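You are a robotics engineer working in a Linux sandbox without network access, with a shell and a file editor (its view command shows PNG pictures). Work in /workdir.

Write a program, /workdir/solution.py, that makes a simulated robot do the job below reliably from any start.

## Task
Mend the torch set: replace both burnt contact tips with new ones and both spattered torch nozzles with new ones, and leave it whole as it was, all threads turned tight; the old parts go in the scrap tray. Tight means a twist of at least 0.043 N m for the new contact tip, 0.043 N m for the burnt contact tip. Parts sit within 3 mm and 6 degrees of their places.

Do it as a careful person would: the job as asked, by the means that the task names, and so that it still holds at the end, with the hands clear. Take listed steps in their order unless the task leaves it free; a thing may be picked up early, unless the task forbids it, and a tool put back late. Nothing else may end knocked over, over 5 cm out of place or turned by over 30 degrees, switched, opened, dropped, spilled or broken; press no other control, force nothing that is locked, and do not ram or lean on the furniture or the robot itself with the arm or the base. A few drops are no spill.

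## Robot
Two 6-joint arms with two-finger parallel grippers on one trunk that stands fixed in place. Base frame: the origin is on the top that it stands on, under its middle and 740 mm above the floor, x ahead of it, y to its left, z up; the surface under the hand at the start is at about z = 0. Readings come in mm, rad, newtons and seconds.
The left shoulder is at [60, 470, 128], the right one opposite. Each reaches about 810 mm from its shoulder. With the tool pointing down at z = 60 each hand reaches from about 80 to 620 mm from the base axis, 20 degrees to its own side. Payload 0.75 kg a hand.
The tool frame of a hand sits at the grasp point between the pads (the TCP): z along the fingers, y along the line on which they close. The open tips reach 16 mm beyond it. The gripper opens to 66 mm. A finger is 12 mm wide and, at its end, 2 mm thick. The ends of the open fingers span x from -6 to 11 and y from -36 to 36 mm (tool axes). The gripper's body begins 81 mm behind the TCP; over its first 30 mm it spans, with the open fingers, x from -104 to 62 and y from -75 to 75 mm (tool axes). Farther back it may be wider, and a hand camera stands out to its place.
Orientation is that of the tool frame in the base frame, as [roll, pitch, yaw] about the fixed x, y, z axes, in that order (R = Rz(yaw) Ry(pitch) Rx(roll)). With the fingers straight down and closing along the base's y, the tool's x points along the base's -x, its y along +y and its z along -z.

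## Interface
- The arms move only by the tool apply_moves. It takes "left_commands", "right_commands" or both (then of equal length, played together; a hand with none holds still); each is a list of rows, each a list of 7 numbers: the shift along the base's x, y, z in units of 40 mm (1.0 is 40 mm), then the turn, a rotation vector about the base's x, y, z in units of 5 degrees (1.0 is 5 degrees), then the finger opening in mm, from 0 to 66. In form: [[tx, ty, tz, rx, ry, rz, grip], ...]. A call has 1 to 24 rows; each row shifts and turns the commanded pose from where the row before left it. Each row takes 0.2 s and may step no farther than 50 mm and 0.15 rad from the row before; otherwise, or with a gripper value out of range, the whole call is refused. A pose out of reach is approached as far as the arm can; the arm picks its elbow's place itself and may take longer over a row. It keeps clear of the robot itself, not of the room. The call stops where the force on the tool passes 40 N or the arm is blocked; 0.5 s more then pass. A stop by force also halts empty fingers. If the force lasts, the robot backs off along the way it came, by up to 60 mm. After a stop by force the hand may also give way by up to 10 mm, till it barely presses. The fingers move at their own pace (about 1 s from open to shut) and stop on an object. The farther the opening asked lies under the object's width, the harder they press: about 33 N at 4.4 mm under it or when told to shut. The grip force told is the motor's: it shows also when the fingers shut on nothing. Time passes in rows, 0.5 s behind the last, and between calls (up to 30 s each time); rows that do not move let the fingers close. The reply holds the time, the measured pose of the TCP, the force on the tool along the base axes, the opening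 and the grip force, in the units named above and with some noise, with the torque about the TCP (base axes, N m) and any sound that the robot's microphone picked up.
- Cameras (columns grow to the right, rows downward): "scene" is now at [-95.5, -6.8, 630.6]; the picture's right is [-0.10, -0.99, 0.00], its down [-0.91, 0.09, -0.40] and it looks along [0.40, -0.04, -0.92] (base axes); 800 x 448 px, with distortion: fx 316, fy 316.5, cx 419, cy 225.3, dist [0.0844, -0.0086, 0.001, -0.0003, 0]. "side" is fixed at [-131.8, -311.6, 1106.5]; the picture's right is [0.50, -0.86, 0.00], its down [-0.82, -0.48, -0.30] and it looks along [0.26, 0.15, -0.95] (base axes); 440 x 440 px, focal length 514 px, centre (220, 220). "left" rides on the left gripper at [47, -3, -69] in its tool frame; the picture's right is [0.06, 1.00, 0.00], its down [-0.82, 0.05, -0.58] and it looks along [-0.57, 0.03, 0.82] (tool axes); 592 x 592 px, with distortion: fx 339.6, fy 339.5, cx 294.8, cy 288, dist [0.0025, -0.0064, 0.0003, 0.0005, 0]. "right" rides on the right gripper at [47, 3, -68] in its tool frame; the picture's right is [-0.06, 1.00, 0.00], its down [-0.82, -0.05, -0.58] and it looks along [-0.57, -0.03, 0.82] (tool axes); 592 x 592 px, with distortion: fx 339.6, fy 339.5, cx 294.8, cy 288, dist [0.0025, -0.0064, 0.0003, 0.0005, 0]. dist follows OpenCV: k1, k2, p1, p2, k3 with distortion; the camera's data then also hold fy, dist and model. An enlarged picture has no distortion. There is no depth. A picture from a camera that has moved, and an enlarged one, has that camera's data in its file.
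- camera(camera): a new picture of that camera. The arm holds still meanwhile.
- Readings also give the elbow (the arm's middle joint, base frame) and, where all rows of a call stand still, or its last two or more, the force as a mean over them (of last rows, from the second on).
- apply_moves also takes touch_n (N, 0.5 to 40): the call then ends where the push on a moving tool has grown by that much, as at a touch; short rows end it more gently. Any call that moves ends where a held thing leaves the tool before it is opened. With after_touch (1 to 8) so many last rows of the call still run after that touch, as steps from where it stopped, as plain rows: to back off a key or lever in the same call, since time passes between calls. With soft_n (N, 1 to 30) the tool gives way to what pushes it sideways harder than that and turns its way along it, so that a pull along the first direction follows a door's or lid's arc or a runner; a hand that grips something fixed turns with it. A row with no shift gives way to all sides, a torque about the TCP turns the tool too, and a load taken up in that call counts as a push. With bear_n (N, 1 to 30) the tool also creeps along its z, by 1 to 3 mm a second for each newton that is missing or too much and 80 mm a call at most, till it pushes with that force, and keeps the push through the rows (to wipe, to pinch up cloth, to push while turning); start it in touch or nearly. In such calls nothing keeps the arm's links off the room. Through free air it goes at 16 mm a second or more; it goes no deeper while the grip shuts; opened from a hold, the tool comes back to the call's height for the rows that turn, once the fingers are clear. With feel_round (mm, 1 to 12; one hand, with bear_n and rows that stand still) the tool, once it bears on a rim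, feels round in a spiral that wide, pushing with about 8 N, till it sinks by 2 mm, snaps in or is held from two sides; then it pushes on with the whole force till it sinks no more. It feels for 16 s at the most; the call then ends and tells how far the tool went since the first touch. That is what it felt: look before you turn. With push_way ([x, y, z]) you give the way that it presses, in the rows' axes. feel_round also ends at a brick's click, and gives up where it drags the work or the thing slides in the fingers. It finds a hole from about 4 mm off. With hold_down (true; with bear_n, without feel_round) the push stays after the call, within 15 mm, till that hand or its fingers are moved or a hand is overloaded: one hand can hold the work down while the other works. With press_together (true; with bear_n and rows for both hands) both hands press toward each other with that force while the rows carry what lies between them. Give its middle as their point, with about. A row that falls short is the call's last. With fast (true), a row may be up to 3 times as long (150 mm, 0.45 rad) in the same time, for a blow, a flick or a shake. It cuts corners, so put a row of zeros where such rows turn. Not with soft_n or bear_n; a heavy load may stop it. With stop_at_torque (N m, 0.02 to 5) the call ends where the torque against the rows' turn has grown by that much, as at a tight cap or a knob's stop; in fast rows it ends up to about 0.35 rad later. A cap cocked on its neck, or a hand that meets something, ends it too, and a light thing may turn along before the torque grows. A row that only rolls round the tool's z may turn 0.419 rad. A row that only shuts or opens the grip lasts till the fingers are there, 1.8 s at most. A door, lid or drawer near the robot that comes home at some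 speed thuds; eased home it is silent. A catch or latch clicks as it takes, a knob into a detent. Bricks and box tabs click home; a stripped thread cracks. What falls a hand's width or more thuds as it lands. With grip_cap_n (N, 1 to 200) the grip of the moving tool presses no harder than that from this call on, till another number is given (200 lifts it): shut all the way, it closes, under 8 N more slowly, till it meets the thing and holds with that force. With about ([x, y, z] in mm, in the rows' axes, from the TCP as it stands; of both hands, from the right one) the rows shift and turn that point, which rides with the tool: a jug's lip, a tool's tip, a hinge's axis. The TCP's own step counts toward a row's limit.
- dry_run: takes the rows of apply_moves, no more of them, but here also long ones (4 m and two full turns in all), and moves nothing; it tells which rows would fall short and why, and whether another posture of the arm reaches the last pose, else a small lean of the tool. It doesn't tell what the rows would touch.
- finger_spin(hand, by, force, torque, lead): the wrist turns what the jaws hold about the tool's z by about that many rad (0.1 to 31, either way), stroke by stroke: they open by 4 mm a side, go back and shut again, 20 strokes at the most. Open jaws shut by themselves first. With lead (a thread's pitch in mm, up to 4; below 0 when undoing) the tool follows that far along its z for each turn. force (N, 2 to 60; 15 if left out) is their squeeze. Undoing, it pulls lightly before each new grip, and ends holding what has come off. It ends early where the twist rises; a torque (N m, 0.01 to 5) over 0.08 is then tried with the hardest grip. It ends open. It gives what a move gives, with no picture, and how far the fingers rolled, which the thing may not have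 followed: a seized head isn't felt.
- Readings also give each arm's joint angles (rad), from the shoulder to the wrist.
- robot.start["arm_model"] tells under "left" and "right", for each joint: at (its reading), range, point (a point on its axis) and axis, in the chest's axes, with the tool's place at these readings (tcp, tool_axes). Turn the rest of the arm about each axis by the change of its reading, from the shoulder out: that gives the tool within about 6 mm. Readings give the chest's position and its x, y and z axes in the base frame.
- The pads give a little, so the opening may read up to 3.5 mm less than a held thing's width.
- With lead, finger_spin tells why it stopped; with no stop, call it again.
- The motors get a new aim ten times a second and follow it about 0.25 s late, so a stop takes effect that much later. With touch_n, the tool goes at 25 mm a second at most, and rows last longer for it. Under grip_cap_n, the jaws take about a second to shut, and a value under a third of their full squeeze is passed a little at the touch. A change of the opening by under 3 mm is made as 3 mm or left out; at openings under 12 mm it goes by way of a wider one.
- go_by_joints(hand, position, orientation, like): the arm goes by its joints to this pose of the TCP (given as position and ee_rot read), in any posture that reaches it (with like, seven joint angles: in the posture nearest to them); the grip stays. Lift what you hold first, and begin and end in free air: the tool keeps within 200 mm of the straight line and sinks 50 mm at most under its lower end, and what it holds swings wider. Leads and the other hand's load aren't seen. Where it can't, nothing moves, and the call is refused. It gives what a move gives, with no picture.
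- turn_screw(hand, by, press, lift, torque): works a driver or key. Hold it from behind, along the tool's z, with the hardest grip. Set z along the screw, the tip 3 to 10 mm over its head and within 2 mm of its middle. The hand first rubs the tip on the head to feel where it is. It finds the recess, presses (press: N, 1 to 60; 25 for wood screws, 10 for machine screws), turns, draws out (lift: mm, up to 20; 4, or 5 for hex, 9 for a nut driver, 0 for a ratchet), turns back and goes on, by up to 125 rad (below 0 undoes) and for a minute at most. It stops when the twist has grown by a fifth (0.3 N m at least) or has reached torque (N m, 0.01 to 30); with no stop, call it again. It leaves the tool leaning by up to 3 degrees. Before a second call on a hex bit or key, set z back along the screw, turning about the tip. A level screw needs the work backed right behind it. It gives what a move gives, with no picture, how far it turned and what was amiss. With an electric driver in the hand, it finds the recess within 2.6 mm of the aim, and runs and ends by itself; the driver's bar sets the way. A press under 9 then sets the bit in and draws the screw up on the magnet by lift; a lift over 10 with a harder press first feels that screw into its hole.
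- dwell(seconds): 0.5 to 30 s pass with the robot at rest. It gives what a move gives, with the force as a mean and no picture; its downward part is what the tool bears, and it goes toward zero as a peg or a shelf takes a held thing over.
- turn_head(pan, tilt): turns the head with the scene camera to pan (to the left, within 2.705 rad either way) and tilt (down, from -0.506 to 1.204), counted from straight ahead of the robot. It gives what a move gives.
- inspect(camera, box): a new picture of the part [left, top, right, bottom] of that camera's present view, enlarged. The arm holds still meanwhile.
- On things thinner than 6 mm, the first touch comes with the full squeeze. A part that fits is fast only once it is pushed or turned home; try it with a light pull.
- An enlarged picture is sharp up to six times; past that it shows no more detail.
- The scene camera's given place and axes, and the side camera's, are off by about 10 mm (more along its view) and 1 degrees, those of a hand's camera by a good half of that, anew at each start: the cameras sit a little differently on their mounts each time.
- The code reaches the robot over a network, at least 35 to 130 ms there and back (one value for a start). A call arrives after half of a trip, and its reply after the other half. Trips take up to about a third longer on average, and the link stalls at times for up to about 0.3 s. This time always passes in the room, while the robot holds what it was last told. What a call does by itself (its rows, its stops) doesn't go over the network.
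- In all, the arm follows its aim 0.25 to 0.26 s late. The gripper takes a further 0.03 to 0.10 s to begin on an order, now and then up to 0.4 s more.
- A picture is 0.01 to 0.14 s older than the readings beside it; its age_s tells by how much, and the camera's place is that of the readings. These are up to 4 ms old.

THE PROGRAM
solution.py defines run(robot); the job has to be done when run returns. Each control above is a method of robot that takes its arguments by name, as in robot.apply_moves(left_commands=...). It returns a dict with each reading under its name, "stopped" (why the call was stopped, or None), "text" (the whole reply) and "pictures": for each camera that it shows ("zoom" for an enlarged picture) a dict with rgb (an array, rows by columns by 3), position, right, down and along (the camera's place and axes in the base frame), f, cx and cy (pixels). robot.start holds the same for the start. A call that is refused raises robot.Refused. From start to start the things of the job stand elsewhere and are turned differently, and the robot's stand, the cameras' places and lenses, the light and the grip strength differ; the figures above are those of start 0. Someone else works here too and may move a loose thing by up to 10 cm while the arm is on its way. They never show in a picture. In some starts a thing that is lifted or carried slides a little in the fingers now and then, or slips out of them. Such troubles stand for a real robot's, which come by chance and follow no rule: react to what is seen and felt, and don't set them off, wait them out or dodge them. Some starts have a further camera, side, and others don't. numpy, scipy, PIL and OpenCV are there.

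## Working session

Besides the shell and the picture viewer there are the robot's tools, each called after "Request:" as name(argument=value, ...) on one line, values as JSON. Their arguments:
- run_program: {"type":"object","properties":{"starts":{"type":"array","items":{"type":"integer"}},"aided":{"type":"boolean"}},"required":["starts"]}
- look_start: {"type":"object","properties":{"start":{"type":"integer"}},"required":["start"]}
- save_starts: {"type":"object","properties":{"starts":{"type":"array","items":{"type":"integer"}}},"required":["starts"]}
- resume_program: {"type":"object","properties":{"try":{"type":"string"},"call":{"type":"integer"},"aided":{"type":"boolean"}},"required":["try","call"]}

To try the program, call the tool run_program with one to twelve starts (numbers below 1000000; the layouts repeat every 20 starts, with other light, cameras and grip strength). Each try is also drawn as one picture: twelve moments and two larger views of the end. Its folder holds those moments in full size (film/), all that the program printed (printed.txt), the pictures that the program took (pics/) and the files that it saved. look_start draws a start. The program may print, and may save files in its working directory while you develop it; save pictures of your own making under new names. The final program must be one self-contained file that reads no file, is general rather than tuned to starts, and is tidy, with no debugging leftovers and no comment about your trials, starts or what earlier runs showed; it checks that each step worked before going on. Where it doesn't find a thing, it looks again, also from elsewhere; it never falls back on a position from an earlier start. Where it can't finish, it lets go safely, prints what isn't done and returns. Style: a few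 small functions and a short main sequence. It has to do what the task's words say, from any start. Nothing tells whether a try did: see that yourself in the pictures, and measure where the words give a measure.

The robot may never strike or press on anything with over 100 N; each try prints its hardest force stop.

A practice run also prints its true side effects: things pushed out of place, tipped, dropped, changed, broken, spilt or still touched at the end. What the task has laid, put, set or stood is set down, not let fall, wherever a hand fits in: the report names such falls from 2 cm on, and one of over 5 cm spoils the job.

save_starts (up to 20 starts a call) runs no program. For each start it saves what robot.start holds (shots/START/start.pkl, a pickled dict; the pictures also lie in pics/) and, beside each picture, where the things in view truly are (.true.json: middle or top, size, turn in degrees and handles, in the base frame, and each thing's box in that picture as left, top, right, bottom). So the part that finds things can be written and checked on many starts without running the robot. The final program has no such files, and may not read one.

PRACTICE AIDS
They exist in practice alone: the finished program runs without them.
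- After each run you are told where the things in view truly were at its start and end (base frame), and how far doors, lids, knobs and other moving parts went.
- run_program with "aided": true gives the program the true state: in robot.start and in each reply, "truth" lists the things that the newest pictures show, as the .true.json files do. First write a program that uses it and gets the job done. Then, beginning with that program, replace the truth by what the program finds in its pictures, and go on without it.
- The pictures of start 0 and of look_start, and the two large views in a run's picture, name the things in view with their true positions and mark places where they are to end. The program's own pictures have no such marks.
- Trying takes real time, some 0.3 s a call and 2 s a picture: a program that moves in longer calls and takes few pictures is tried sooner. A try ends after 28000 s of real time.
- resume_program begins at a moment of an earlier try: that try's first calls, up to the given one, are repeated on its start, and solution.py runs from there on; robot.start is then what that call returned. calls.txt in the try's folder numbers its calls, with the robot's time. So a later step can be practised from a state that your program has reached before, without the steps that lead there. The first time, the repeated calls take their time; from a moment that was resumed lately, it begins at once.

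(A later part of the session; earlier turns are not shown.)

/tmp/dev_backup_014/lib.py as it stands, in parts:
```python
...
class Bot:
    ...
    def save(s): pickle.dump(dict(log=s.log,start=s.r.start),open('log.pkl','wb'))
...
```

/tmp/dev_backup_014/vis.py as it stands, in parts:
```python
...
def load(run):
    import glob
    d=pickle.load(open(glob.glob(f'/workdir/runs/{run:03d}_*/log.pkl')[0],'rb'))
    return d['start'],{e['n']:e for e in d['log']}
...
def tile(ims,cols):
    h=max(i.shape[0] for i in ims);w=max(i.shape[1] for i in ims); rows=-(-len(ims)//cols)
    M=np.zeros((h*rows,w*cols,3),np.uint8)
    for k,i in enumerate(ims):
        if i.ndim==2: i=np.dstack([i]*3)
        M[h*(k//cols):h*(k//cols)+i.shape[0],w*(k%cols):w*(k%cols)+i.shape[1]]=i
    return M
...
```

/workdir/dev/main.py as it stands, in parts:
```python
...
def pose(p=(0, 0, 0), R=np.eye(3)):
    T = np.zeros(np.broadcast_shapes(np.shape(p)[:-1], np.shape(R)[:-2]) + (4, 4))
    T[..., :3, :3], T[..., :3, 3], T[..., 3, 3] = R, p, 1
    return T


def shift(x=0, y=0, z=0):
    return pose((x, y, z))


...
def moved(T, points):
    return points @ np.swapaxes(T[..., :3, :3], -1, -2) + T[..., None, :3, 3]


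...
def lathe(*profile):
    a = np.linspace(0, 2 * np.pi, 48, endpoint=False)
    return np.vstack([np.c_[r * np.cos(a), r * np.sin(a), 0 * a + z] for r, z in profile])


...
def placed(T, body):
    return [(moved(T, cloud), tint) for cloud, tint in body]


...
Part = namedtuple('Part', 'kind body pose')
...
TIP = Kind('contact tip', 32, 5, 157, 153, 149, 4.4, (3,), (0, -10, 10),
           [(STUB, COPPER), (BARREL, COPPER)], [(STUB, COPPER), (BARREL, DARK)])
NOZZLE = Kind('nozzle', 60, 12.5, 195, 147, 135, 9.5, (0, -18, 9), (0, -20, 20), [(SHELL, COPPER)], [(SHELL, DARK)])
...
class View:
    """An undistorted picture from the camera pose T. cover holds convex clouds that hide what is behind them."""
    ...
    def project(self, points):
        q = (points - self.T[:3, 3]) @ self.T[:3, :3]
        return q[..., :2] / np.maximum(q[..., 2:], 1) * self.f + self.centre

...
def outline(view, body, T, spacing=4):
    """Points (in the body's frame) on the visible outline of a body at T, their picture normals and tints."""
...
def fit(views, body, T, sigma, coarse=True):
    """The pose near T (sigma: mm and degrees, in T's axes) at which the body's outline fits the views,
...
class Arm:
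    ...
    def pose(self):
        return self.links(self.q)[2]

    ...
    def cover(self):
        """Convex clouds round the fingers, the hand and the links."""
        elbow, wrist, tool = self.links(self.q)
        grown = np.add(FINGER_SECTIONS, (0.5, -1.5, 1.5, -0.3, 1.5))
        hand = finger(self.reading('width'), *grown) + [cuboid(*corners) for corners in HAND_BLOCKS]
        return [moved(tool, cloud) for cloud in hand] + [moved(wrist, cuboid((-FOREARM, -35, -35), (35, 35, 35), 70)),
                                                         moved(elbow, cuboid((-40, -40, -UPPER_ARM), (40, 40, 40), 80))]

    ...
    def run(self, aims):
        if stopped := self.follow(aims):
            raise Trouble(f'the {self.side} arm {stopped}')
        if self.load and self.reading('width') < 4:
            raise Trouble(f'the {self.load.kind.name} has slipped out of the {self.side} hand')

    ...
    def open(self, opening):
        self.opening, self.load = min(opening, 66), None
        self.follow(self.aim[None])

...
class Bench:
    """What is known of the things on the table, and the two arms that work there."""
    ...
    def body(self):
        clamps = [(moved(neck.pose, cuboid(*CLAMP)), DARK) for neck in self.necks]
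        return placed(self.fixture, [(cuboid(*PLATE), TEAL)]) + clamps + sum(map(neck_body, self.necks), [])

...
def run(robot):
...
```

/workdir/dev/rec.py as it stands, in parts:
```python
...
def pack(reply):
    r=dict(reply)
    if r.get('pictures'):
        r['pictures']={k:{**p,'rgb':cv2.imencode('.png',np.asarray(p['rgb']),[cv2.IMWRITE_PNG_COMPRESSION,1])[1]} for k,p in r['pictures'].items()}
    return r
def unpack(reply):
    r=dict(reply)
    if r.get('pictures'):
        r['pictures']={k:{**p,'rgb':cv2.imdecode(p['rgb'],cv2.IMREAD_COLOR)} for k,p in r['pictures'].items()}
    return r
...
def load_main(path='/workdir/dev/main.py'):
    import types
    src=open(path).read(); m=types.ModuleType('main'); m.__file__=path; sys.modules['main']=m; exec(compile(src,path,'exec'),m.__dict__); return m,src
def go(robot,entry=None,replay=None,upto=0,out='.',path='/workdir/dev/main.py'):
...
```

Request:
run_program(starts=[23,24,28,29,30,34,35,36,37,38,39,25], aided=true)

```text
start 23: the program ran to its end; ended at 1190 s after 731 calls; force stops 0; side effects: none; picture: runs/016_start23/film.png
truly, at the start (base frame, mm): new contact tip middle [293.0, -127.0, 5.0], turned 169.0 degrees; new torch nozzle middle [83.0, 12.0, 13.0], turned -6.0 degrees; new contact tip middle [94.0, -122.0, 5.0], turned 21.0 degrees; new torch nozzle middle [237.0, -277.0, 13.0], turned 10.0 degrees; burnt contact tip middle [197.0, 65.0, 149.0], turned -90.0 degrees; burnt contact tip middle [197.0, -85.0, 149.0], turned -90.0 degrees; spattered torch nozzle middle [197.0, 65.0, 135.0], turned -90.0 degrees; spattered torch nozzle middle [197.0, -85.0, 135.0], turned -90.0 degrees; scrap tray top [117.0, 259.0, 4.0], turned -79.0 degrees; torch neck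 leaflet middle [438.0, 83.0, 133.0], turned -90.0 degrees; scrap tray middle [117.0, 259.0, 15.0], turned -79.0 degrees
truly, at the end (base frame, mm): new contact tip middle [197.0, -85.0, 149.0], turned -162.0 degrees; new torch nozzle middle [197.0, -85.0, 135.0], turned 124.0 degrees; new contact tip middle [197.0, 65.0, 149.0], turned 131.0 degrees; new torch nozzle middle [197.0, 65.0, 135.0], turned -107.0 degrees; burnt contact tip middle [175.0, 226.0, 20.0], turned 73.0 degrees; burnt contact tip middle [132.0, 215.0, 20.0], turned -21.0 degrees; spattered torch nozzle middle [86.0, 208.0, 34.0], turned -121.0 degrees; spattered torch nozzle middle [165.0, 268.0, 34.0], turned -149.0 degrees; scrap tray top [117.0, 259.0, 4.0], turned -79.0 degrees; scrap tray middle [117.0, 259.0, 15.0], turned -79.0 degrees; tripod work light middle [149.0, 906.0, -40.0], turned 90.0 degrees
renew: the contact tip cannot be seen in the fingers
renew: the contact tip cannot be seen in the fingers
renew: the right arm stopped in row 16 (right hand): the held thing left the tool; the commanded pose is now t
renew: apply_moves was refused: row 4 steps farther than a row can; nothing moved

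start 24: the program ran to its end; ended at 897 s after 708 calls; force stops 0; side effects: new tip0 is still touched; old tip0 is still touched; old nozzle0 is still touched; picture: runs/016_start24/film.png
truly, at the start (base frame, mm): new contact tip middle [231.0, -53.0, 5.0], turned 154.0 degrees; new torch nozzle middle [150.0, -246.0, 12.0], turned -85.0 degrees; new contact tip middle [35.0, -163.0, 5.0], turned 57.0 degrees; new torch nozzle middle [126.0, -220.0, 12.0], turned -57.0 degrees; burnt contact tip middle [147.0, 15.0, 149.0], turned -90.0 degrees; burnt contact tip middle [147.0, -135.0, 149.0], turned -90.0 degrees; spattered torch nozzle middle [147.0, 15.0, 135.0], turned -90.0 degrees; spattered torch nozzle middle [147.0, -135.0, 135.0], turned -90.0 degrees; scrap tray top [100.0, 203.0, 4.0], turned -63.0 degrees; torch neck leaflet middle [378.0, -167.0, 133.0], turned -95.0 degrees; tripod work light middle [99.0, 856.0, -40.0], turned 90.0 degrees
truly, at the end (base frame, mm): new contact tip middle [146.0, 15.0, 181.0], turned -119.0 degrees; new torch nozzle middle [150.0, -246.0, 12.0], turned -85.0 degrees; new contact tip middle [147.0, -135.0, 149.0], turned 142.0 degrees; new torch nozzle middle [126.0, -220.0, 12.0], turned -57.0 degrees; burnt contact tip middle [147.0, 15.0, 149.0], turned -90.0 degrees; burnt contact tip middle [159.0, 185.0, 20.0], turned 5.0 degrees; spattered torch nozzle middle [147.0, 15.0, 135.0], turned -90.0 degrees; spattered torch nozzle middle [102.0, 199.0, 34.0], turned -30.0 degrees; scrap tray top [100.0, 203.0, 4.0], turned -63.0 degrees; scrap tray middle [100.0, 203.0, 15.0], turned -63.0 degrees; torch neck leaflet middle [378.0, -167.0, 133.0], turned -95.0 degrees
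scrap: the nozzle is no longer where it was
scrap: the nozzle is no longer where it was
An old nozzle has slipped. It is not on the table; it may be in the tray.
An old contact tip has slipped. It is not on the table; it may be in the tray.
renew: the contact tip cannot be seen in the fingers
renew: the contact tip does not go on the neck
renew: apply_moves was refused: row 1 steps farther than a row can; nothing moved
renew: apply_moves was refused: row 1 steps farther than a row can; nothing moved
renew: apply_moves was refused: row 1 steps farther than a row can; nothing moved
renew: apply_moves was refused: row 1 steps farther than a row can; nothing moved
withdraw: apply_moves was refused: row 1 steps farther than a row can; nothing moved
withdraw: apply_moves was refused: row 1 steps farther than a row can; nothing moved
withdraw: apply_moves was refused: row 1 steps farther than a row can; nothing moved
withdraw: apply_moves was refused: row 1 steps farther than a row can; nothing moved
withdraw: apply_moves was refused: row 1 steps farther than a row can; nothing moved
Not done: renew the left contact tip.
Not done: renew the right nozzle.
Not done: renew the left nozzle.

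start 28: the program ran to its end; ended at 355 s after 312 calls; force stops 0; side effects: none; picture: runs/016_start28/film.png
truly, at the start (base frame, mm): new contact tip middle [259.0, -353.0, 5.0], turned 22.0 degrees; new torch nozzle middle [75.0, -234.0, 13.0], turned 89.0 degrees; new contact tip middle [98.0, -179.0, 5.0], turned -86.0 degrees; new torch nozzle middle [253.0, -392.0, 13.0], turned 164.0 degrees; burnt contact tip middle [197.0, 15.0, 149.0], turned -90.0 degrees; burnt contact tip middle [197.0, -135.0, 149.0], turned -90.0 degrees; spattered torch nozzle middle [197.0, 15.0, 135.0], turned -90.0 degrees; spattered torch nozzle middle [197.0, -135.0, 135.0], turned -90.0 degrees; scrap tray top [176.0, 237.0, 4.0], turned -60.0 degrees; torch neck leaflet middle [469.0, -80.0, 133.0], turned -81.0 degrees; tripod work light middle [149.0, 856.0, -40.0], turned 90.0 degrees; scrap tray middle [176.0, 237.0, 15.0], turned -60.0 degrees
truly, at the end (base frame, mm): new contact tip middle [259.0, -353.0, 5.0], turned 22.0 degrees; new torch nozzle middle [75.0, -234.0, 13.0], turned 89.0 degrees; new contact tip middle [98.0, -179.0, 5.0], turned -86.0 degrees; new torch nozzle middle [253.0, -392.0, 13.0], turned 164.0 degrees; burnt contact tip middle [197.0, 15.0, 149.0], turned -90.0 degrees; burnt contact tip middle [197.0, -135.0, 149.0], turned -90.0 degrees; spattered torch nozzle middle [197.0, 15.0, 135.0], turned -90.0 degrees; spattered torch nozzle middle [221.0, 260.0, 34.0], turned -116.0 degrees; scrap tray top [176.0, 237.0, 4.0], turned -60.0 degrees; tripod work light middle [149.0, 856.0, -40.0], turned 90.0 degrees; scrap tray middle [176.0, 237.0, 15.0], turned -60.0 degrees
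scrap: apply_moves was refused: row 4 steps farther than a row can; nothing moved
scrap: the nozzle is no longer where it was
scrap: the nozzle is no longer where it was
scrap: the nozzle is no longer where it was
scrap: the nozzle is no longer where it was
Not done: scrap the left nozzle.
Not done: scrap the right contact tip.
Not done: scrap the left contact tip.
Not done: renew the right contact tip.
Not done: renew the left contact tip.
Not done: renew the right nozzle.
Not done: renew the left nozzle.

start 29: the program ran to its end; ended at 987 s after 636 calls; force stops 0; side effects: none; picture: runs/016_start29/film.png
truly, at the start (base frame, mm): new contact tip middle [252.0, -215.0, 5.0], turned 119.0 degrees; new torch nozzle middle [93.0, -136.0, 13.0], turned -179.0 degrees; new contact tip middle [117.0, -78.0, 5.0], turned -180.0 degrees; new torch nozzle middle [52.0, -255.0, 13.0], turned -124.0 degrees; spattered torch nozzle middle [197.0, 65.0, 135.0], turned -90.0 degrees; spattered torch nozzle middle [197.0, -85.0, 135.0], turned -90.0 degrees; scrap tray top [162.0, 258.0, 4.0], turned -81.0 degrees; torch neck leaflet middle [441.0, -105.0, 133.0], turned -103.0 degrees; scrap tray middle [162.0, 258.0, 15.0], turned -81.0 degrees
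truly, at the end (base frame, mm): new contact tip middle [197.0, -85.0, 149.0], turned -180.0 degrees; new torch nozzle middle [197.0, 65.0, 135.0], turned -175.0 degrees; new contact tip middle [197.0, 65.0, 149.0], turned 35.0 degrees; new torch nozzle middle [197.0, -85.0, 135.0], turned -144.0 degrees; burnt contact tip middle [220.0, 223.0, 20.0], turned 165.0 degrees; burnt contact tip middle [206.0, 311.0, 20.0], turned 96.0 degrees; spattered torch nozzle middle [131.0, 208.0, 34.0], turned -2.0 degrees; spattered torch nozzle middle [215.0, 266.0, 34.0], turned 0.0 degrees; scrap tray top [162.0, 258.0, 4.0], turned -81.0 degrees; scrap tray middle [162.0, 258.0, 15.0], turned -81.0 degrees; tripod work light middle [149.0, 906.0, -40.0], turned 90.0 degrees
renew: the nozzle does not go on the neck

start 30: the program ran to its end; ended at 259 s after 226 calls; force stops 0; side effects: none; picture: runs/016_start30/film.png
truly, at the start (base frame, mm): new contact tip middle [277.0, -208.0, 5.0], turned 136.0 degrees; new torch nozzle middle [48.0, -102.0, 13.0], turned 86.0 degrees; new contact tip middle [315.0, -75.0, 5.0], turned -60.0 degrees; new torch nozzle middle [211.0, 26.0, 23.0], turned 88.0 degrees; burnt contact tip middle [197.0, 115.0, 149.0], turned -90.0 degrees; burnt contact tip middle [197.0, -35.0, 149.0], turned -90.0 degrees; spattered torch nozzle middle [197.0, 115.0, 135.0], turned -90.0 degrees; spattered torch nozzle middle [197.0, -35.0, 135.0], turned -90.0 degrees; scrap tray top [118.0, 263.0, 4.0], turned -61.0 degrees; torch neck leaflet middle [442.0, -22.0, 133.0], turned -90.0 degrees; scrap tray middle [118.0, 263.0, 15.0], turned -61.0 degrees
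truly, at the end (base frame, mm): new contact tip middle [277.0, -208.0, 5.0], turned 136.0 degrees; new torch nozzle middle [48.0, -102.0, 13.0], turned 86.0 degrees; new contact tip middle [315.0, -75.0, 5.0], turned -60.0 degrees; new torch nozzle middle [211.0, 26.0, 23.0], turned 88.0 degrees; burnt contact tip middle [197.0, 115.0, 149.0], turned -90.0 degrees; burnt contact tip middle [197.0, -35.0, 149.0], turned -90.0 degrees; spattered torch nozzle middle [197.0, 115.0, 135.0], turned -90.0 degrees; spattered torch nozzle middle [197.0, -35.0, 135.0], turned -90.0 degrees; scrap tray top [118.0, 263.0, 4.0], turned -61.0 degrees; scrap tray middle [118.0, 263.0, 15.0], turned -61.0 degrees
scrap: the nozzle is no longer where it was
scrap: the nozzle is no longer where it was
scrap: the nozzle is no longer where it was
scrap: the nozzle is no longer where it was
scrap: the nozzle is no longer where it was
Not done: scrap the right nozzle.
Not done: scrap the left nozzle.
Not done: scrap the right contact tip.
Not done: scrap the left contact tip.
Not done: renew the right contact tip.
Not done: renew the left contact tip.
Not done: renew the right nozzle.
Not done: renew the left nozzle.

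start 34: the program ran to its end; ended at 848 s after 628 calls; force stops 0; side effects: none; picture: runs/016_start34/film.png
truly, at the start (base frame, mm): new contact tip middle [79.0, 23.0, 5.0], turned -30.0 degrees; new torch nozzle middle [183.0, -78.0, 23.0], turned -31.0 degrees; new contact tip middle [18.0, -235.0, 5.0], turned -176.0 degrees; new torch nozzle middle [83.0, -317.0, 27.0], turned 129.0 degrees; burnt contact tip middle [147.0, 15.0, 149.0], turned -90.0 degrees; burnt contact tip middle [147.0, -135.0, 149.0], turned -90.0 degrees; spattered torch nozzle middle [147.0, 15.0, 135.0], turned -90.0 degrees; spattered torch nozzle middle [147.0, -135.0, 135.0], turned -90.0 degrees; scrap tray top [144.0, 269.0, 4.0], turned -70.0 degrees; scrap tray middle [144.0, 269.0, 15.0], turned -70.0 degrees; tripod work light middle [99.0, 856.0, -40.0], turned 90.0 degrees
truly, at the end (base frame, mm): new contact tip middle [277.0, -240.0, 5.0], turned 153.0 degrees; new torch nozzle middle [183.0, -78.0, 23.0], turned -31.0 degrees; new contact tip middle [317.0, -337.0, 5.0], turned -58.0 degrees; new torch nozzle middle [83.0, -317.0, 27.0], turned 129.0 degrees; burnt contact tip middle [147.0, 15.0, 149.0], turned -90.0 degrees; burnt contact tip middle [122.0, 213.0, 20.0], turned 94.0 degrees; spattered torch nozzle middle [147.0, 15.0, 135.0], turned -90.0 degrees; spattered torch nozzle middle [191.0, 290.0, 34.0], turned -90.0 degrees; scrap tray top [144.0, 269.0, 4.0], turned -70.0 degrees; tripod work light middle [99.0, 856.0, -40.0], turned 90.0 degrees; scrap tray middle [144.0, 269.0, 15.0], turned -70.0 degrees
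An old nozzle has slipped. It is not on the table; it may be in the tray.
An old contact tip has slipped. It is not on the table; it may be in the tray.
renew: the contact tip cannot be seen in the fingers
renew: the contact tip cannot be seen in the fingers
renew: the contact tip cannot be seen in the fingers
renew: the contact tip cannot be seen in the fingers
renew: the contact tip cannot be seen in the fingers
Not done: renew the right contact tip.
Not done: renew the left contact tip.
Not done: renew the right nozzle.
Not done: renew the left nozzle.

start 35: the program ran to its end; ended at 352 s after 267 calls; force stops 0; side effects: none; picture: runs/016_start35/film.png
truly, at the start (base frame, mm): new contact tip middle [142.0, 44.0, 5.0], turned 131.0 degrees; new torch nozzle middle [225.0, -194.0, 13.0], turned 62.0 degrees; new contact tip middle [58.0, -305.0, 5.0], turned -167.0 degrees; new torch nozzle middle [248.0, -372.0, 13.0], turned -46.0 degrees; burnt contact tip middle [197.0, 65.0, 149.0], turned -90.0 degrees; burnt contact tip middle [197.0, -85.0, 149.0], turned -90.0 degrees; spattered torch nozzle middle [197.0, 65.0, 135.0], turned -90.0 degrees; spattered torch nozzle middle [197.0, -85.0, 135.0], turned -90.0 degrees; scrap tray top [109.0, 251.0, 4.0], turned -97.0 degrees; torch neck leaflet middle [374.0, -10.0, 133.0], turned -85.0 degrees; scrap tray middle [109.0, 251.0, 15.0], turned -97.0 degrees
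truly, at the end (base frame, mm): new contact tip middle [142.0, 44.0, 5.0], turned 131.0 degrees; new torch nozzle middle [225.0, -194.0, 13.0], turned 62.0 degrees; new contact tip middle [58.0, -305.0, 5.0], turned -167.0 degrees; new torch nozzle middle [248.0, -372.0, 13.0], turned -46.0 degrees; burnt contact tip middle [197.0, 65.0, 149.0], turned -90.0 degrees; burnt contact tip middle [197.0, -85.0, 149.0], turned -90.0 degrees; spattered torch nozzle middle [197.0, 65.0, 135.0], turned -90.0 degrees; spattered torch nozzle middle [154.0, 250.0, 34.0], turned -149.0 degrees; scrap tray top [109.0, 251.0, 4.0], turned -97.0 degrees; scrap tray middle [109.0, 251.0, 15.0], turned -97.0 degrees; tripod work light middle [149.0, 906.0, -40.0], turned 90.0 degrees
scrap: the nozzle is no longer where it was
scrap: the nozzle is no longer where it was
scrap: the nozzle is no longer where it was
scrap: the nozzle is no longer where it was
scrap: the nozzle is no longer where it was
Not done: scrap the left nozzle.
Not done: scrap the right contact tip.
Not done: scrap the left contact tip.
Not done: renew the right contact tip.
Not done: renew the left contact tip.
Not done: renew the right nozzle.
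Not done: renew the left nozzle.

start 36: the program ran to its end; ended at 547 s after 530 calls; force stops 0; side effects: none; picture: runs/016_start36/film.png
truly, at the start (base frame, mm): new contact tip middle [216.0, -358.0, 5.0], turned -51.0 degrees; new torch nozzle middle [9.0, -96.0, 13.0], turned 101.0 degrees; new contact tip middle [48.0, -82.0, 5.0], turned 136.0 degrees; new torch nozzle middle [115.0, -136.0, 22.0], turned 114.0 degrees; burnt contact tip middle [147.0, 15.0, 149.0], turned -90.0 degrees; burnt contact tip middle [147.0, -135.0, 149.0], turned -90.0 degrees; spattered torch nozzle middle [147.0, 15.0, 135.0], turned -90.0 degrees; spattered torch nozzle middle [147.0, -135.0, 135.0], turned -90.0 degrees; scrap tray top [25.0, 247.0, 4.0], turned -85.0 degrees; torch neck leaflet middle [394.0, -161.0, 133.0], turned -75.0 degrees; tripod work light middle [99.0, 856.0, -40.0], turned 90.0 degrees
truly, at the end (base frame, mm): new contact tip middle [216.0, -358.0, 5.0], turned -51.0 degrees; new torch nozzle middle [9.0, -96.0, 13.0], turned 101.0 degrees; new contact tip middle [48.0, -82.0, 5.0], turned 136.0 degrees; new torch nozzle middle [115.0, -136.0, 22.0], turned 114.0 degrees; burnt contact tip middle [147.0, 15.0, 149.0], turned -90.0 degrees; burnt contact tip middle [147.0, -135.0, 149.0], turned -90.0 degrees; spattered torch nozzle middle [147.0, 15.0, 135.0], turned -90.0 degrees; spattered torch nozzle middle [30.0, 247.0, 34.0], turned -150.0 degrees; scrap tray top [25.0, 247.0, 4.0], turned -85.0 degrees; tripod work light middle [99.0, 859.0, -40.0], turned 91.0 degrees; torch neck leaflet middle [394.0, -161.0, 133.0], turned -75.0 degrees
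scrap: no hand fits in at the nozzle
scrap: no hand fits in at the nozzle
scrap: the left arm stopped in row 15 (left hand): the arm was blocked; the commanded pose is now the measured
scrap: no hand fits in at the nozzle
scrap: no hand fits in at the nozzle
Not done: scrap the left nozzle.
Not done: scrap the right contact tip.
Not done: scrap the left contact tip.
Not done: renew the right contact tip.
Not done: renew the left contact tip.
Not done: renew the right nozzle.
Not done: renew the left nozzle.

start 37: the program ran to its end; ended at 428 s after 304 calls; force stops 0; side effects: none; picture: runs/016_start37/film.png
truly, at the start (base frame, mm): new contact tip middle [66.0, -136.0, 5.0], turned 166.0 degrees; new torch nozzle middle [161.0, -86.0, 23.0], turned -73.0 degrees; new contact tip middle [36.0, -212.0, 5.0], turned 82.0 degrees; new torch nozzle middle [87.0, -70.0, 17.0], turned -123.0 degrees; burnt contact tip middle [147.0, 15.0, 149.0], turned -90.0 degrees; burnt contact tip middle [147.0, -135.0, 149.0], turned -90.0 degrees; spattered torch nozzle middle [147.0, 15.0, 135.0], turned -90.0 degrees; spattered torch nozzle middle [147.0, -135.0, 135.0], turned -90.0 degrees; scrap tray top [139.0, 227.0, 4.0], turned -128.0 degrees; tripod work light middle [99.0, 856.0, -40.0], turned 90.0 degrees; torch neck leaflet middle [418.0, 37.0, 133.0], turned -99.0 degrees; scrap tray middle [139.0, 227.0, 15.0], turned -128.0 degrees
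truly, at the end (base frame, mm): new contact tip middle [66.0, -136.0, 5.0], turned 166.0 degrees; new torch nozzle middle [161.0, -86.0, 23.0], turned -73.0 degrees; new contact tip middle [36.0, -212.0, 5.0], turned 82.0 degrees; new torch nozzle middle [249.0, 89.0, 13.0], turned -179.0 degrees; burnt contact tip middle [147.0, 15.0, 149.0], turned -90.0 degrees; burnt contact tip middle [147.0, -135.0, 149.0], turned -90.0 degrees; spattered torch nozzle middle [147.0, 15.0, 135.0], turned -90.0 degrees; spattered torch nozzle middle [141.0, 232.0, 34.0], turned -119.0 degrees; scrap tray top [139.0, 227.0, 4.0], turned -128.0 degrees; tripod work light middle [99.0, 856.0, -40.0], turned 90.0 degrees; scrap tray middle [139.0, 227.0, 15.0], turned -128.0 degrees
scrap: the nozzle is no longer where it was
scrap: the nozzle is no longer where it was
scrap: the nozzle is no longer where it was
scrap: the nozzle is no longer where it was
scrap: the nozzle is no longer where it was
Not done: scrap the left nozzle.
Not done: scrap the right contact tip.
Not done: scrap the left contact tip.
Not done: renew the right contact tip.
Not done: renew the left contact tip.
Not done: renew the right nozzle.
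Not done: renew the left nozzle.

start 38: the program ran to its end; ended at 229 s after 169 calls; force stops 4, the hardest at 46 N; side effects: none; picture: runs/016_start38/film.png
truly, at the start (base frame, mm): new contact tip middle [58.0, -144.0, 5.0], turned -147.0 degrees; new torch nozzle middle [219.0, -172.0, 12.0], turned -154.0 degrees; new contact tip middle [244.0, -226.0, 5.0], turned 163.0 degrees; new torch nozzle middle [178.0, -9.0, 23.0], turned 179.0 degrees; burnt contact tip middle [197.0, 65.0, 149.0], turned -90.0 degrees; burnt contact tip middle [197.0, -85.0, 149.0], turned -90.0 degrees; spattered torch nozzle middle [197.0, 65.0, 135.0], turned -90.0 degrees; spattered torch nozzle middle [197.0, -85.0, 135.0], turned -90.0 degrees; scrap tray top [118.0, 243.0, 4.0], turned -59.0 degrees; torch neck leaflet middle [448.0, -78.0, 133.0], turned -101.0 degrees; scrap tray middle [118.0, 243.0, 15.0], turned -59.0 degrees
truly, at the end (base frame, mm): new contact tip middle [58.0, -144.0, 5.0], turned -147.0 degrees; new torch nozzle middle [219.0, -172.0, 12.0], turned -154.0 degrees; new contact tip middle [244.0, -226.0, 5.0], turned 163.0 degrees; new torch nozzle middle [178.0, -9.0, 23.0], turned 179.0 degrees; burnt contact tip middle [197.0, 65.0, 149.0], turned -90.0 degrees; burnt contact tip middle [197.0, -85.0, 149.0], turned -90.0 degrees; spattered torch nozzle middle [427.0, 388.0, 13.0], turned 72.0 degrees; spattered torch nozzle middle [189.0, 224.0, 34.0], turned -153.0 degrees; scrap tray top [120.0, 239.0, 4.0], turned -59.0 degrees; tripod work light middle [149.0, 906.0, -40.0], turned 90.0 degrees; scrap tray middle [120.0, 239.0, 15.0], turned -59.0 degrees
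scrap: the left arm stopped in row 7 (left hand): the force on the tool passed its limit at 41 N (the readings
scrap: the left arm stopped in row 7 (left hand): the force on the tool passed its limit at 40 N (the readings
scrap: the left arm stopped in row 6 (left hand): the force on the tool passed its limit at 46 N (the readings
scrap: the left arm stopped in row 6 (left hand): the force on the tool passed its limit at 46 N (the readings
scrap: the left arm stopped in row 5 (left hand): the held thing left the tool; the commanded pose is now the 
Not done: scrap the left nozzle.
Not done: scrap the right contact tip.
Not done: scrap the left contact tip.
Not done: renew the right contact tip.
Not done: renew the left contact tip.
Not done: renew the right nozzle.
Not done: renew the left nozzle.

start 39: the program ran to its end; ended at 563 s after 472 calls; force stops 0; side effects: none; picture: runs/016_start39/film.png
truly, at the start (base frame, mm): new contact tip middle [206.0, -350.0, 5.0], turned 17.0 degrees; new torch nozzle middle [142.0, -58.0, 23.0], turned -50.0 degrees; new contact tip middle [165.0, -197.0, 5.0], turned -91.0 degrees; new torch nozzle middle [122.0, -170.0, 23.0], turned -2.0 degrees; burnt contact tip middle [147.0, 15.0, 149.0], turned -90.0 degrees; burnt contact tip middle [147.0, -135.0, 149.0], turned -90.0 degrees; spattered torch nozzle middle [147.0, 15.0, 135.0], turned -90.0 degrees; spattered torch nozzle middle [147.0, -135.0, 135.0], turned -90.0 degrees; scrap tray top [106.0, 256.0, 4.0], turned -79.0 degrees; scrap tray middle [106.0, 256.0, 15.0], turned -79.0 degrees; tripod work light middle [99.0, 856.0, -40.0], turned 90.0 degrees
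truly, at the end (base frame, mm): new contact tip middle [206.0, -350.0, 5.0], turned 17.0 degrees; new torch nozzle middle [142.0, -58.0, 23.0], turned -50.0 degrees; new contact tip middle [165.0, -197.0, 5.0], turned -91.0 degrees; new torch nozzle middle [122.0, -170.0, 23.0], turned -2.0 degrees; burnt contact tip middle [147.0, 15.0, 149.0], turned -90.0 degrees; burnt contact tip middle [147.0, -135.0, 149.0], turned -90.0 degrees; spattered torch nozzle middle [147.0, 15.0, 135.0], turned -90.0 degrees; spattered torch nozzle middle [160.0, 265.0, 34.0], turned -27.0 degrees; scrap tray top [106.0, 256.0, 4.0], turned -79.0 degrees; tripod work light middle [99.0, 856.0, -40.0], turned 90.0 degrees; scrap tray middle [106.0, 256.0, 15.0], turned -79.0 degrees
scrap: the nozzle is no longer where it was
scrap: the nozzle is no longer where it was
scrap: the nozzle is no longer where it was
scrap: the nozzle is no longer where it was
scrap: the nozzle is no longer where it was
scrap: the nozzle is no longer where it was
scrap: the nozzle is no longer where it was
scrap: apply_moves was refused: row 4 steps farther than a row can; nothing moved
scrap: the nozzle is no longer where it was
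Not done: scrap the left nozzle.
Not done: scrap the right contact tip.
Not done: scrap the left contact tip.
Not done: renew the right contact tip.
Not done: renew the left contact tip.
Not done: renew the right nozzle.
Not done: renew the left nozzle.

start 25: the program ran to its end; ended at 417 s after 350 calls; force stops 0; side effects: none; picture: runs/016_start25/film.png
truly, at the start (base frame, mm): new contact tip middle [21.0, -193.0, 5.0], turned 165.0 degrees; new torch nozzle middle [188.0, -84.0, 22.0], turned -75.0 degrees; new contact tip middle [257.0, -277.0, 5.0], turned 17.0 degrees; new torch nozzle middle [59.0, -113.0, 13.0], turned 109.0 degrees; burnt contact tip middle [147.0, 15.0, 149.0], turned -90.0 degrees; burnt contact tip middle [147.0, -135.0, 149.0], turned -90.0 degrees; spattered torch nozzle middle [147.0, 15.0, 135.0], turned -90.0 degrees; spattered torch nozzle middle [147.0, -135.0, 135.0], turned -90.0 degrees; scrap tray top [146.0, 272.0, 4.0], turned -72.0 degrees; scrap tray middle [146.0, 272.0, 15.0], turned -72.0 degrees; tripod work light middle [99.0, 856.0, -40.0], turned 90.0 degrees
truly, at the end (base frame, mm): new contact tip middle [21.0, -193.0, 5.0], turned 165.0 degrees; new torch nozzle middle [188.0, -84.0, 22.0], turned -75.0 degrees; new contact tip middle [257.0, -277.0, 5.0], turned 17.0 degrees; new torch nozzle middle [273.0, -2.0, 13.0], turned 151.0 degrees; burnt contact tip middle [147.0, 15.0, 149.0], turned -90.0 degrees; burnt contact tip middle [147.0, -135.0, 149.0], turned -90.0 degrees; spattered torch nozzle middle [147.0, 15.0, 135.0], turned -90.0 degrees; spattered torch nozzle middle [198.0, 286.0, 34.0], turned 6.0 degrees; scrap tray top [146.0, 271.0, 4.0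], turned -72.0 degrees; tripod work light middle [99.0, 856.0, -40.0], turned 90.0 degrees; scrap tray middle [146.0, 271.0, 15.0], turned -72.0 degrees
scrap: the nozzle is no longer where it was
scrap: apply_moves was refused: row 5 steps farther than a row can; nothing moved
scrap: the nozzle is no longer where it was
scrap: the nozzle is no longer where it was
scrap: apply_moves was refused: row 4 steps farther than a row can; nothing moved
Not done: scrap the left nozzle.
Not done: scrap the right contact tip.
Not done: scrap the left contact tip.
Not done: renew the right contact tip.
Not done: renew the left contact tip.
Not done: renew the right nozzle.
Not done: renew the left nozzle.
```

```bash
cd /workdir; for s in 23 24 28 30 34 36 38; do echo "== $s"; grep -B1 " check " runs/016_start$s/log.txt | grep -v "^--" | paste - - | awk '{printf "%s %s %s %s %s %s| ", $1,$4,$(NF-3),$(NF-2),$(NF-1),$NF}' | cut -c1-500; echo; done; cat dev/show.py
```

```text
== 23
50 0.61 right nozzle old 133.3| 80 0.59 left nozzle old 133.7| 112 1.00 contact tip old 150.3| 181 0.95 contact tip old 150.3| 246 0.26 contact tip new False| 301 0.26 contact tip new False| 356 0.26 contact tip new False| 382 0.26 contact tip new False| 476 0.74 contact tip new 149.2| 477 0.38 contact tip new False| 511 0.35 contact tip new False| 604 0.78 contact tip new 149.6| 605 0.00 right nozzle new False| 672 0.98 right nozzle new 136.0| 673 0.04 left nozzle new False| 731 0.99 left nozzl

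== 24
44 0.72 right nozzle old 135.4| 75 0.47 left nozzle old False| 123 0.47 left nozzle old False| 171 0.47 left nozzle old False| 270 1.00 contact tip old 149.4| 338 0.24 contact tip old False| 436 0.32 contact tip new False| 486 0.32 contact tip new False| 577 0.84 contact tip new 147.4| 578 0.22 contact tip new False| 

== 28
47 0.65 right nozzle old 133.4| 82 0.40 left nozzle old False| 126 0.42 left nozzle old False| 172 0.40 left nozzle old False| 219 0.40 left nozzle old False| 265 0.42 left nozzle old False| 

== 30
47 0.52 right nozzle old False| 83 0.54 right nozzle old False| 119 0.53 right nozzle old False| 155 0.55 right nozzle old False| 191 0.54 right nozzle old False| 

== 34
44 0.71 right nozzle old 135.2| 78 0.52 left nozzle old False| 167 1.00 contact tip old 149.3| 237 0.24 contact tip old False| 337 0.26 contact tip new False| 395 0.26 contact tip new False| 460 0.26 contact tip new False| 515 0.26 contact tip new False| 569 0.26 contact tip new False| 

== 36
47 0.70 right nozzle old 135.3| 80 0.48 left nozzle old False| 172 0.48 left nozzle old False| 263 0.49 left nozzle old False| 347 0.48 left nozzle old False| 439 0.49 left nozzle old False| 

== 38
47 0.59 right nozzle old 133.7| 77 0.58 left nozzle old 133.1| 

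"""replay a try and draw the fits made at the given call numbers"""
import rec,sys,numpy as np,cv2,glob,os
from vis import save,tile
def show(folder,ns,size=300,path=None,pick=None,cols=4):
    ims=[]
    def entry(m,R):
        f=m.fit
        def fit(views,body,T,*a,**k):
            r=f(views,body,T,*a,**k)
            if R.n in ns and (pick is None or pick(body)):
                for v in views:
                    im=np.clip(255*(v.rgb/255)**.75,0,255).astype(np.uint8); uv=v.project(np.vstack([c for c,_ in m.placed(r[0],body)]))
                    lo=np.maximum(uv.min(0)-25,0); hi=np.minimum(uv.max(0)+25,im.shape[1::-1]); c=(lo+hi)/2; h=max(hi-lo)/2
                    sc=size/(2*h); M=np.array([[sc,0,size/2-sc*c[0]],[0,sc,size/2-sc*c[1]]]); out=cv2.warpAffine(im,M,(size,size),flags=cv2.INTER_CUBIC)
                    p,n,t=m.outline(v,body,r[0])
                    for u in v.project(m.moved(r[0],p))@M[:,:2].T+M[:,2]: cv2.circle(out,tuple(np.int32(u+.5)),1,(0,255,0),-1)
                    cv2.putText(out,f'{R.n} {r[1]:.2f}',(3,14),0,.5,(255,255,0),1); ims.append(out)
            if R.n>max(ns): raise rec.Done
            return r
        m.fit=fit; m.run(R)
    rec.go(None,entry,folder,10**6,'/workdir/dev/tmp',path or folder+'/main_copy.py')
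    save(tile(ims,min(cols,len(ims))))
if __name__=='__main__':
    show(f'/workdir/runs/{sys.argv[1]}',[int(x) for x in sys.argv[2:]])
```

```bash
cd /workdir/dev; cat > harvest.py <<'E'
"""replays tries and stores the pictures and inputs of check / watch / pick looks"""
import rec,sys,pickle,glob,os,numpy as np
def harvest(folder):
    out=[]
    def entry(m,R):
        init=m.View.__init__; made=[]
        def vi(v,picture,T,cover=()):
            init(v,picture,T,cover); made.append((rec.pack({'pictures':{'p':picture}}),T,list(cover))); del made[:-2]
        m.View.__init__=vi
        P=lambda p:(p.kind.name,p.body is p.kind.new,p.pose)
        ck=m.Bench.check
        def check(b,neck,kind,body):
            r=ck(b,neck,kind,body); out.append(dict(what='check',n=R.n,views=made[-1:],neck=neck.pose,side=neck.side,kind=kind.name,new=body is kind.new,res=r,truth=R.last.get('truth'))); return r
        m.Bench.check=check
        w=m.watch
        def watch(b,arm,neck):
            d=dict(what='watch',part=P(arm.load._replace(pose=arm.pose@arm.load.pose)),neck=neck.pose,parts=[P(p) for p in neck.parts],arm=arm.pose,res=None)
            try: d['res']=w(b,arm,neck); return d['res']
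            finally: d.update(n=R.n,views=made[-2:],truth=R.last.get('truth')); out.append(d)
        m.watch=watch
        m.run(R)
    d='/workdir/dev/tmp/'+os.path.basename(folder); os.makedirs(d,exist_ok=True)
    import io,contextlib
    with contextlib.redirect_stdout(io.StringIO()): rec.go(None,entry,folder,10**6,d,folder+'/main_copy.py')
    pickle.dump(out,open(d+'/looks.pkl','wb'))
def looks(pattern,what):
    for f in sorted(glob.glob(f'/workdir/dev/tmp/{pattern}/looks.pkl')):
        for d in pickle.load(open(f,'rb')):
            if d['what']==what: d['run']=f.split('/')[-2]; yield d
def views(m,d): return [m.View(rec.unpack(p)['pictures']['p'],T,c) for p,T,c in d['views']]
def part(m,p):
    k=m.TIP if p[0]==m.TIP.name else m.NOZZLE; return m.Part(k,k.new if p[1] else k.old,p[2])
def draw(m,v,body,T,text='',size=240,pad=25):
    import cv2
    im=np.clip(255*(v.rgb/255)**.75,0,255).astype(np.uint8); uv=v.project(np.vstack([c for c,_ in m.placed(T,body)]))
    lo=np.maximum(uv.min(0)-pad,0); hi=np.minimum(uv.max(0)+pad,im.shape[1::-1]); c=(lo+hi)/2; h=max(hi-lo)/2
    sc=size/(2*h); M=np.array([[sc,0,size/2-sc*c[0]],[0,sc,size/2-sc*c[1]]]); out=cv2.warpAffine(im,M,(size,size),flags=cv2.INTER_CUBIC)
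    p,n,t=m.outline(v,body,T)
    for u in v.project(m.moved(T,p))@M[:,:2].T+M[:,2]: cv2.circle(out,tuple(np.int32(u+.5)),1,(0,255,0),-1)
    cv2.putText(out,text,(3,14),0,.45,(255,255,0),1); return out
if __name__=='__main__':
    for f in sys.argv[1:]: harvest(f)
E
export OMP_NUM_THREADS=1; time (ls -d /workdir/runs/016_* | xargs -P 2 -n 1 python harvest.py); cat > t22.py <<'E'
from harvest import *; import vis
m,_=rec.load_main(); ims=[]; seen=set()
for d in looks('016*','check'):
    key=(d['run'],d['side'])
    if d['kind']=='nozzle' and not d['new'] and key not in seen and d['run'][-2:] in('23','28','30','36'):
        seen.add(key); v,=views(m,d); T,s=m.fit([v],m.NOZZLE.old,d['neck']@m.shift(z=137),(.4,.4,6,1,1,0))
        ims.append(draw(m,v,m.NOZZLE.old,T,f"{d['run'][-2:]} {d['side']} {s:.2f}"))
vis.save(vis.tile(ims,4))
E
python t22.py
```

```text
real	6m40.680s
user	11m38.062s
sys	0m4.032s
```

View /workdir/dev/m.png

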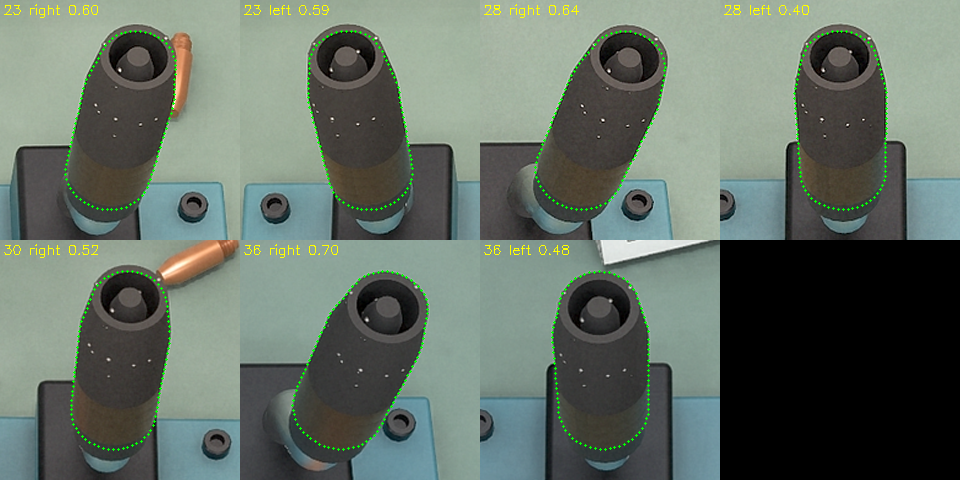

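```bash
cd /workdir/dev; export OMP_NUM_THREADS=1; cat > t23.py <<'E'
from harvest import *; import vis
m,_=rec.load_main(); ims=[]; res={}
for d in looks('016*','check'):
    k=m.TIP if d['kind']==m.TIP.name else m.NOZZLE; v,=views(m,d)
    v.cover.append(m.moved(d['neck'],m.lathe((k.radius+3,115),(k.radius+3,k.home-5))))
    out=[]
    for body in(k.old,k.new):
        T,s=m.fit([v],body[-1:],d['neck']@m.shift(z=k.home+2),(.4,.4,6,1,1,0)); out.append(f'{s:.2f}@{T[2,3]:.0f}')
    res.setdefault((k.name,d['new'],d['res']),[]).append('/'.join(out))
for k,v in res.items(): print(k,' '.join(sorted(set(v))[::1+len(set(v))//14]))
for d in looks('016*','watch'):
    if d['res'] is None and len(ims)<16:
        p=part(m,d['part']); V=views(m,d); T,s=m.fit(V,p.body,p.pose,(2.5,2.5,3,5,5,0))
        if d['n'] in(292,347,390,455,481,572) or 1: ims+=[draw(m,v,p.body,T,f"{d['run'][-2:]} {d['n']} {s:.2f}",200,70) for v in V]
vis.save(vis.tile(ims,6))
E
python t23.py
```

```text
('nozzle', False, np.True_) 0.47@132/0.83@135 0.50@132/0.75@135 0.54@132/0.82@135 0.54@134/0.74@136 0.56@133/0.66@135 0.68@135/0.80@135 0.69@135/0.69@135
('contact tip', False, np.True_) 0.95@151/0.86@151 1.00@149/0.94@149 1.00@149/0.95@149 1.00@151/1.00@151
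('contact tip', True, np.False_) 0.22@162/0.22@149 0.24@150/0.27@150 0.24@152/0.24@152 0.26@150/0.26@150 0.27@152/0.35@151 0.27@152/0.38@151 0.28@150/0.28@150 0.32@150/0.29@150
('contact tip', True, np.True_) 0.00@151/0.71@149 0.00@151/0.76@150 0.19@149/0.78@147 0.39@149/0.78@148 0.50@149/0.82@147
('nozzle', True, np.False_) 0.16@126/0.00@136 0.19@126/0.05@124 0.21@127/0.06@126 0.23@126/0.05@124 0.23@127/0.06@126
('nozzle', True, np.True_) 0.15@132/0.99@135 0.16@133/0.98@136 0.16@133/0.99@136 0.18@131/0.97@134
('nozzle', False, np.False_) 0.25@131/0.73@135 0.29@131/0.73@135 0.41@134/0.62@138 0.41@134/0.75@137 0.43@134/0.74@137 0.45@132/0.82@135 0.48@132/0.70@135 0.51@132/0.83@135 0.54@135/0.58@135 0.57@135/0.55@135 0.57@135/0.64@135
('contact tip', False, np.False_) 0.24@161/0.33@149 0.24@162/0.11@149
```

View /workdir/dev/m.png

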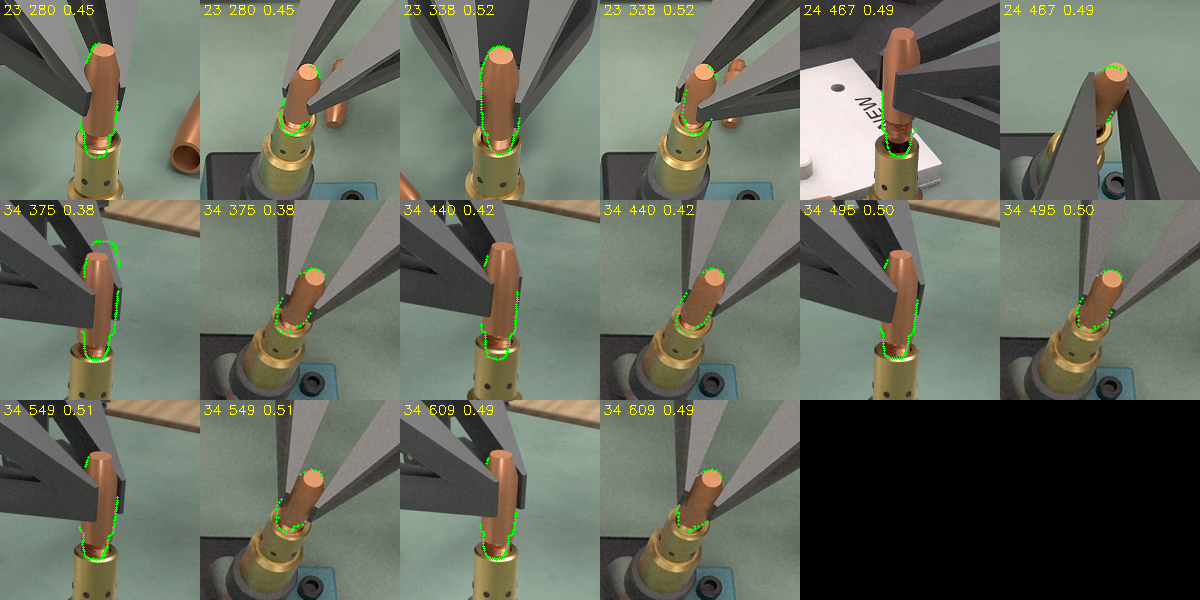

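```bash
cd /workdir; for s in 23 28 39; do grep -B3 -m1 REFUSED runs/016_start$s/log.txt | cut -c1-140; done; echo; grep -B4 -m1 "REFUSED" runs/016_start24/log.txt | cut -c1-170; echo; grep -n -m1 -B12 "force on the tool" runs/016_start38/log.txt | cut -c1-175; grep -A3 "force on the tool" runs/016_start38/log.txt | tail -4 | cut -c1-250
```

```text
494 t797   > lay_aside 
494 t797    > travel left [  83.3 -114.3   46.7] z [-0.1 -0.2 -1. ] q [-1.5  0.8  1.  -0.2  1.1 -2.5]
495 t800     glide l [ 84.8  -2.  211.8] miss [-2.  -0.  -0.4] 0.2 dq [-5.  0.  1.  1. -0. -3.] F [-0.3, 3.6, -1.5]
498 t804     REFUSED apply_moves row 4 steps farther than a row can; nothing moved
116 t133   plan room 4.3 left [ 91.3 -99.2  16.9] toolz [-0.1 -0.1 -1. ] w 25.0 o 35 skew 0 cost 0.0
116 t133   > pick 
117 t136    > travel left [ 95.5 -94.8  68.4] z [-0.1 -0.1 -1. ] q [-1.4  0.7  1.  -0.1  1.3  0.9]
120 t142     REFUSED apply_moves row 4 steps farther than a row can; nothing moved
414 t490   plan room 2.7 left [ 45.5 -91.8  14.9] toolz [-0.1 -0.1 -1. ] w 25.0 o 47 skew 30 cost 1.3
414 t490   > pick 
415 t493    > travel left [ 42.3 -97.4  67.7] z [-0.1 -0.1 -1. ] q [-1.6  0.8  0.9 -0.1  1.4  0.2]
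418 t499     REFUSED apply_moves row 4 steps farther than a row can; nothing moved

697 t890  > recover 
699 t893   glide l [260.6 151.  235.2] miss [-0.7  0.3 -0.4] 0.2 dq [-1. -1.  2.  1.  1. -2.] F [0.6, -0.8, 1.0]
699 t893   > lay_aside 
699 t893    > travel right [ 229.4 -279.8   48.6] z [ 0.4  0.  -0.9] q [ 1.1 -0.2  2.5 -0.6  0.7  1.6]
700 t893     REFUSED apply_moves row 1 steps farther than a row can; nothing moved

112-91 t117    glide l [189.4  58.2 166.2] miss [ 0.1  0.6 -0.9] 0.3 dq [-2. -0.  3.  5. -2. -7.] F [-0.5, -0.1, -1.8]
113-92 t118    glide l [189.4  58.2 166.2] miss [ 0.4  0.2 -0.5] 0.2 dq [ 1. -0.  2. -1. -2. -2.] F [0.8, -0.4, 0.2]
114-93 t121    glide l [186.1  49.5 140.8] miss [0.2 1.  0. ] 0.5 dq [ 3.  1. -3. -2.  9.  7.] F [-1.2, 1.0, -1.7]
115-94 t122    shut w 23.8 f 33.4 p [186.9  49.3 141.4]
116-95 t125    TEXT heard: pop
117-95 t125    glide l [186.1  49.5 220.8] miss [-1.   1.  -0.1] 0.2 dq [-1. -5.  7. -1. -4.  2.] F [-0.4, 0.5, -1.0]
118-95 t125   > discard 
119-95 t125    > travel left [116.4 232.5 101.7] z [-0.3 -0.2 -0.9] q [-1.  -0.4  2.4 -0.4  1.1  1.6]
120-96 t127     glide l [185.1  50.6 232.7] miss [-0.5  0.1  0.4] 0.2 dq [ 0.  1. -2. -2.  4. -0.] F [0.4, -0.6, 0.2]
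121-99 t132     glide l [116.4 232.5 101.7] miss [0.6 0.2 0.9] 0.2 dq [ 0. -2. -2.  4.  3. -4.] F [1.0, 0.2, -0.6]
122-100 t132    fit 0.87 [ 0.3 -0.2 -0.  -0.  -0.   0. ] at [118.1 233.7  -0. ]
123-101 t134    glide l [116.4 232.5  51.7] miss [ 2.2 -9.6 16.8] 3.5 dq [ -1. -48. -19. -18.   8.  -9.] F [-0.9, 5.8, 32.1]
124:102 t136    STOP stopped in row 7 (left hand): the force on the tool passed its limit at 41 N (the readings are from after the stop); the commanded pose is now the measure
152 t206    TROUBLE glide the left arm stopped in row 6 (left hand): the force on the tool passed its limit at 46 N (the readings are from after the stop); the commanded pose is now the measured one
152 t206  > recover 
152 t206  > scrap left nozzle
152 t206   > survey 
```

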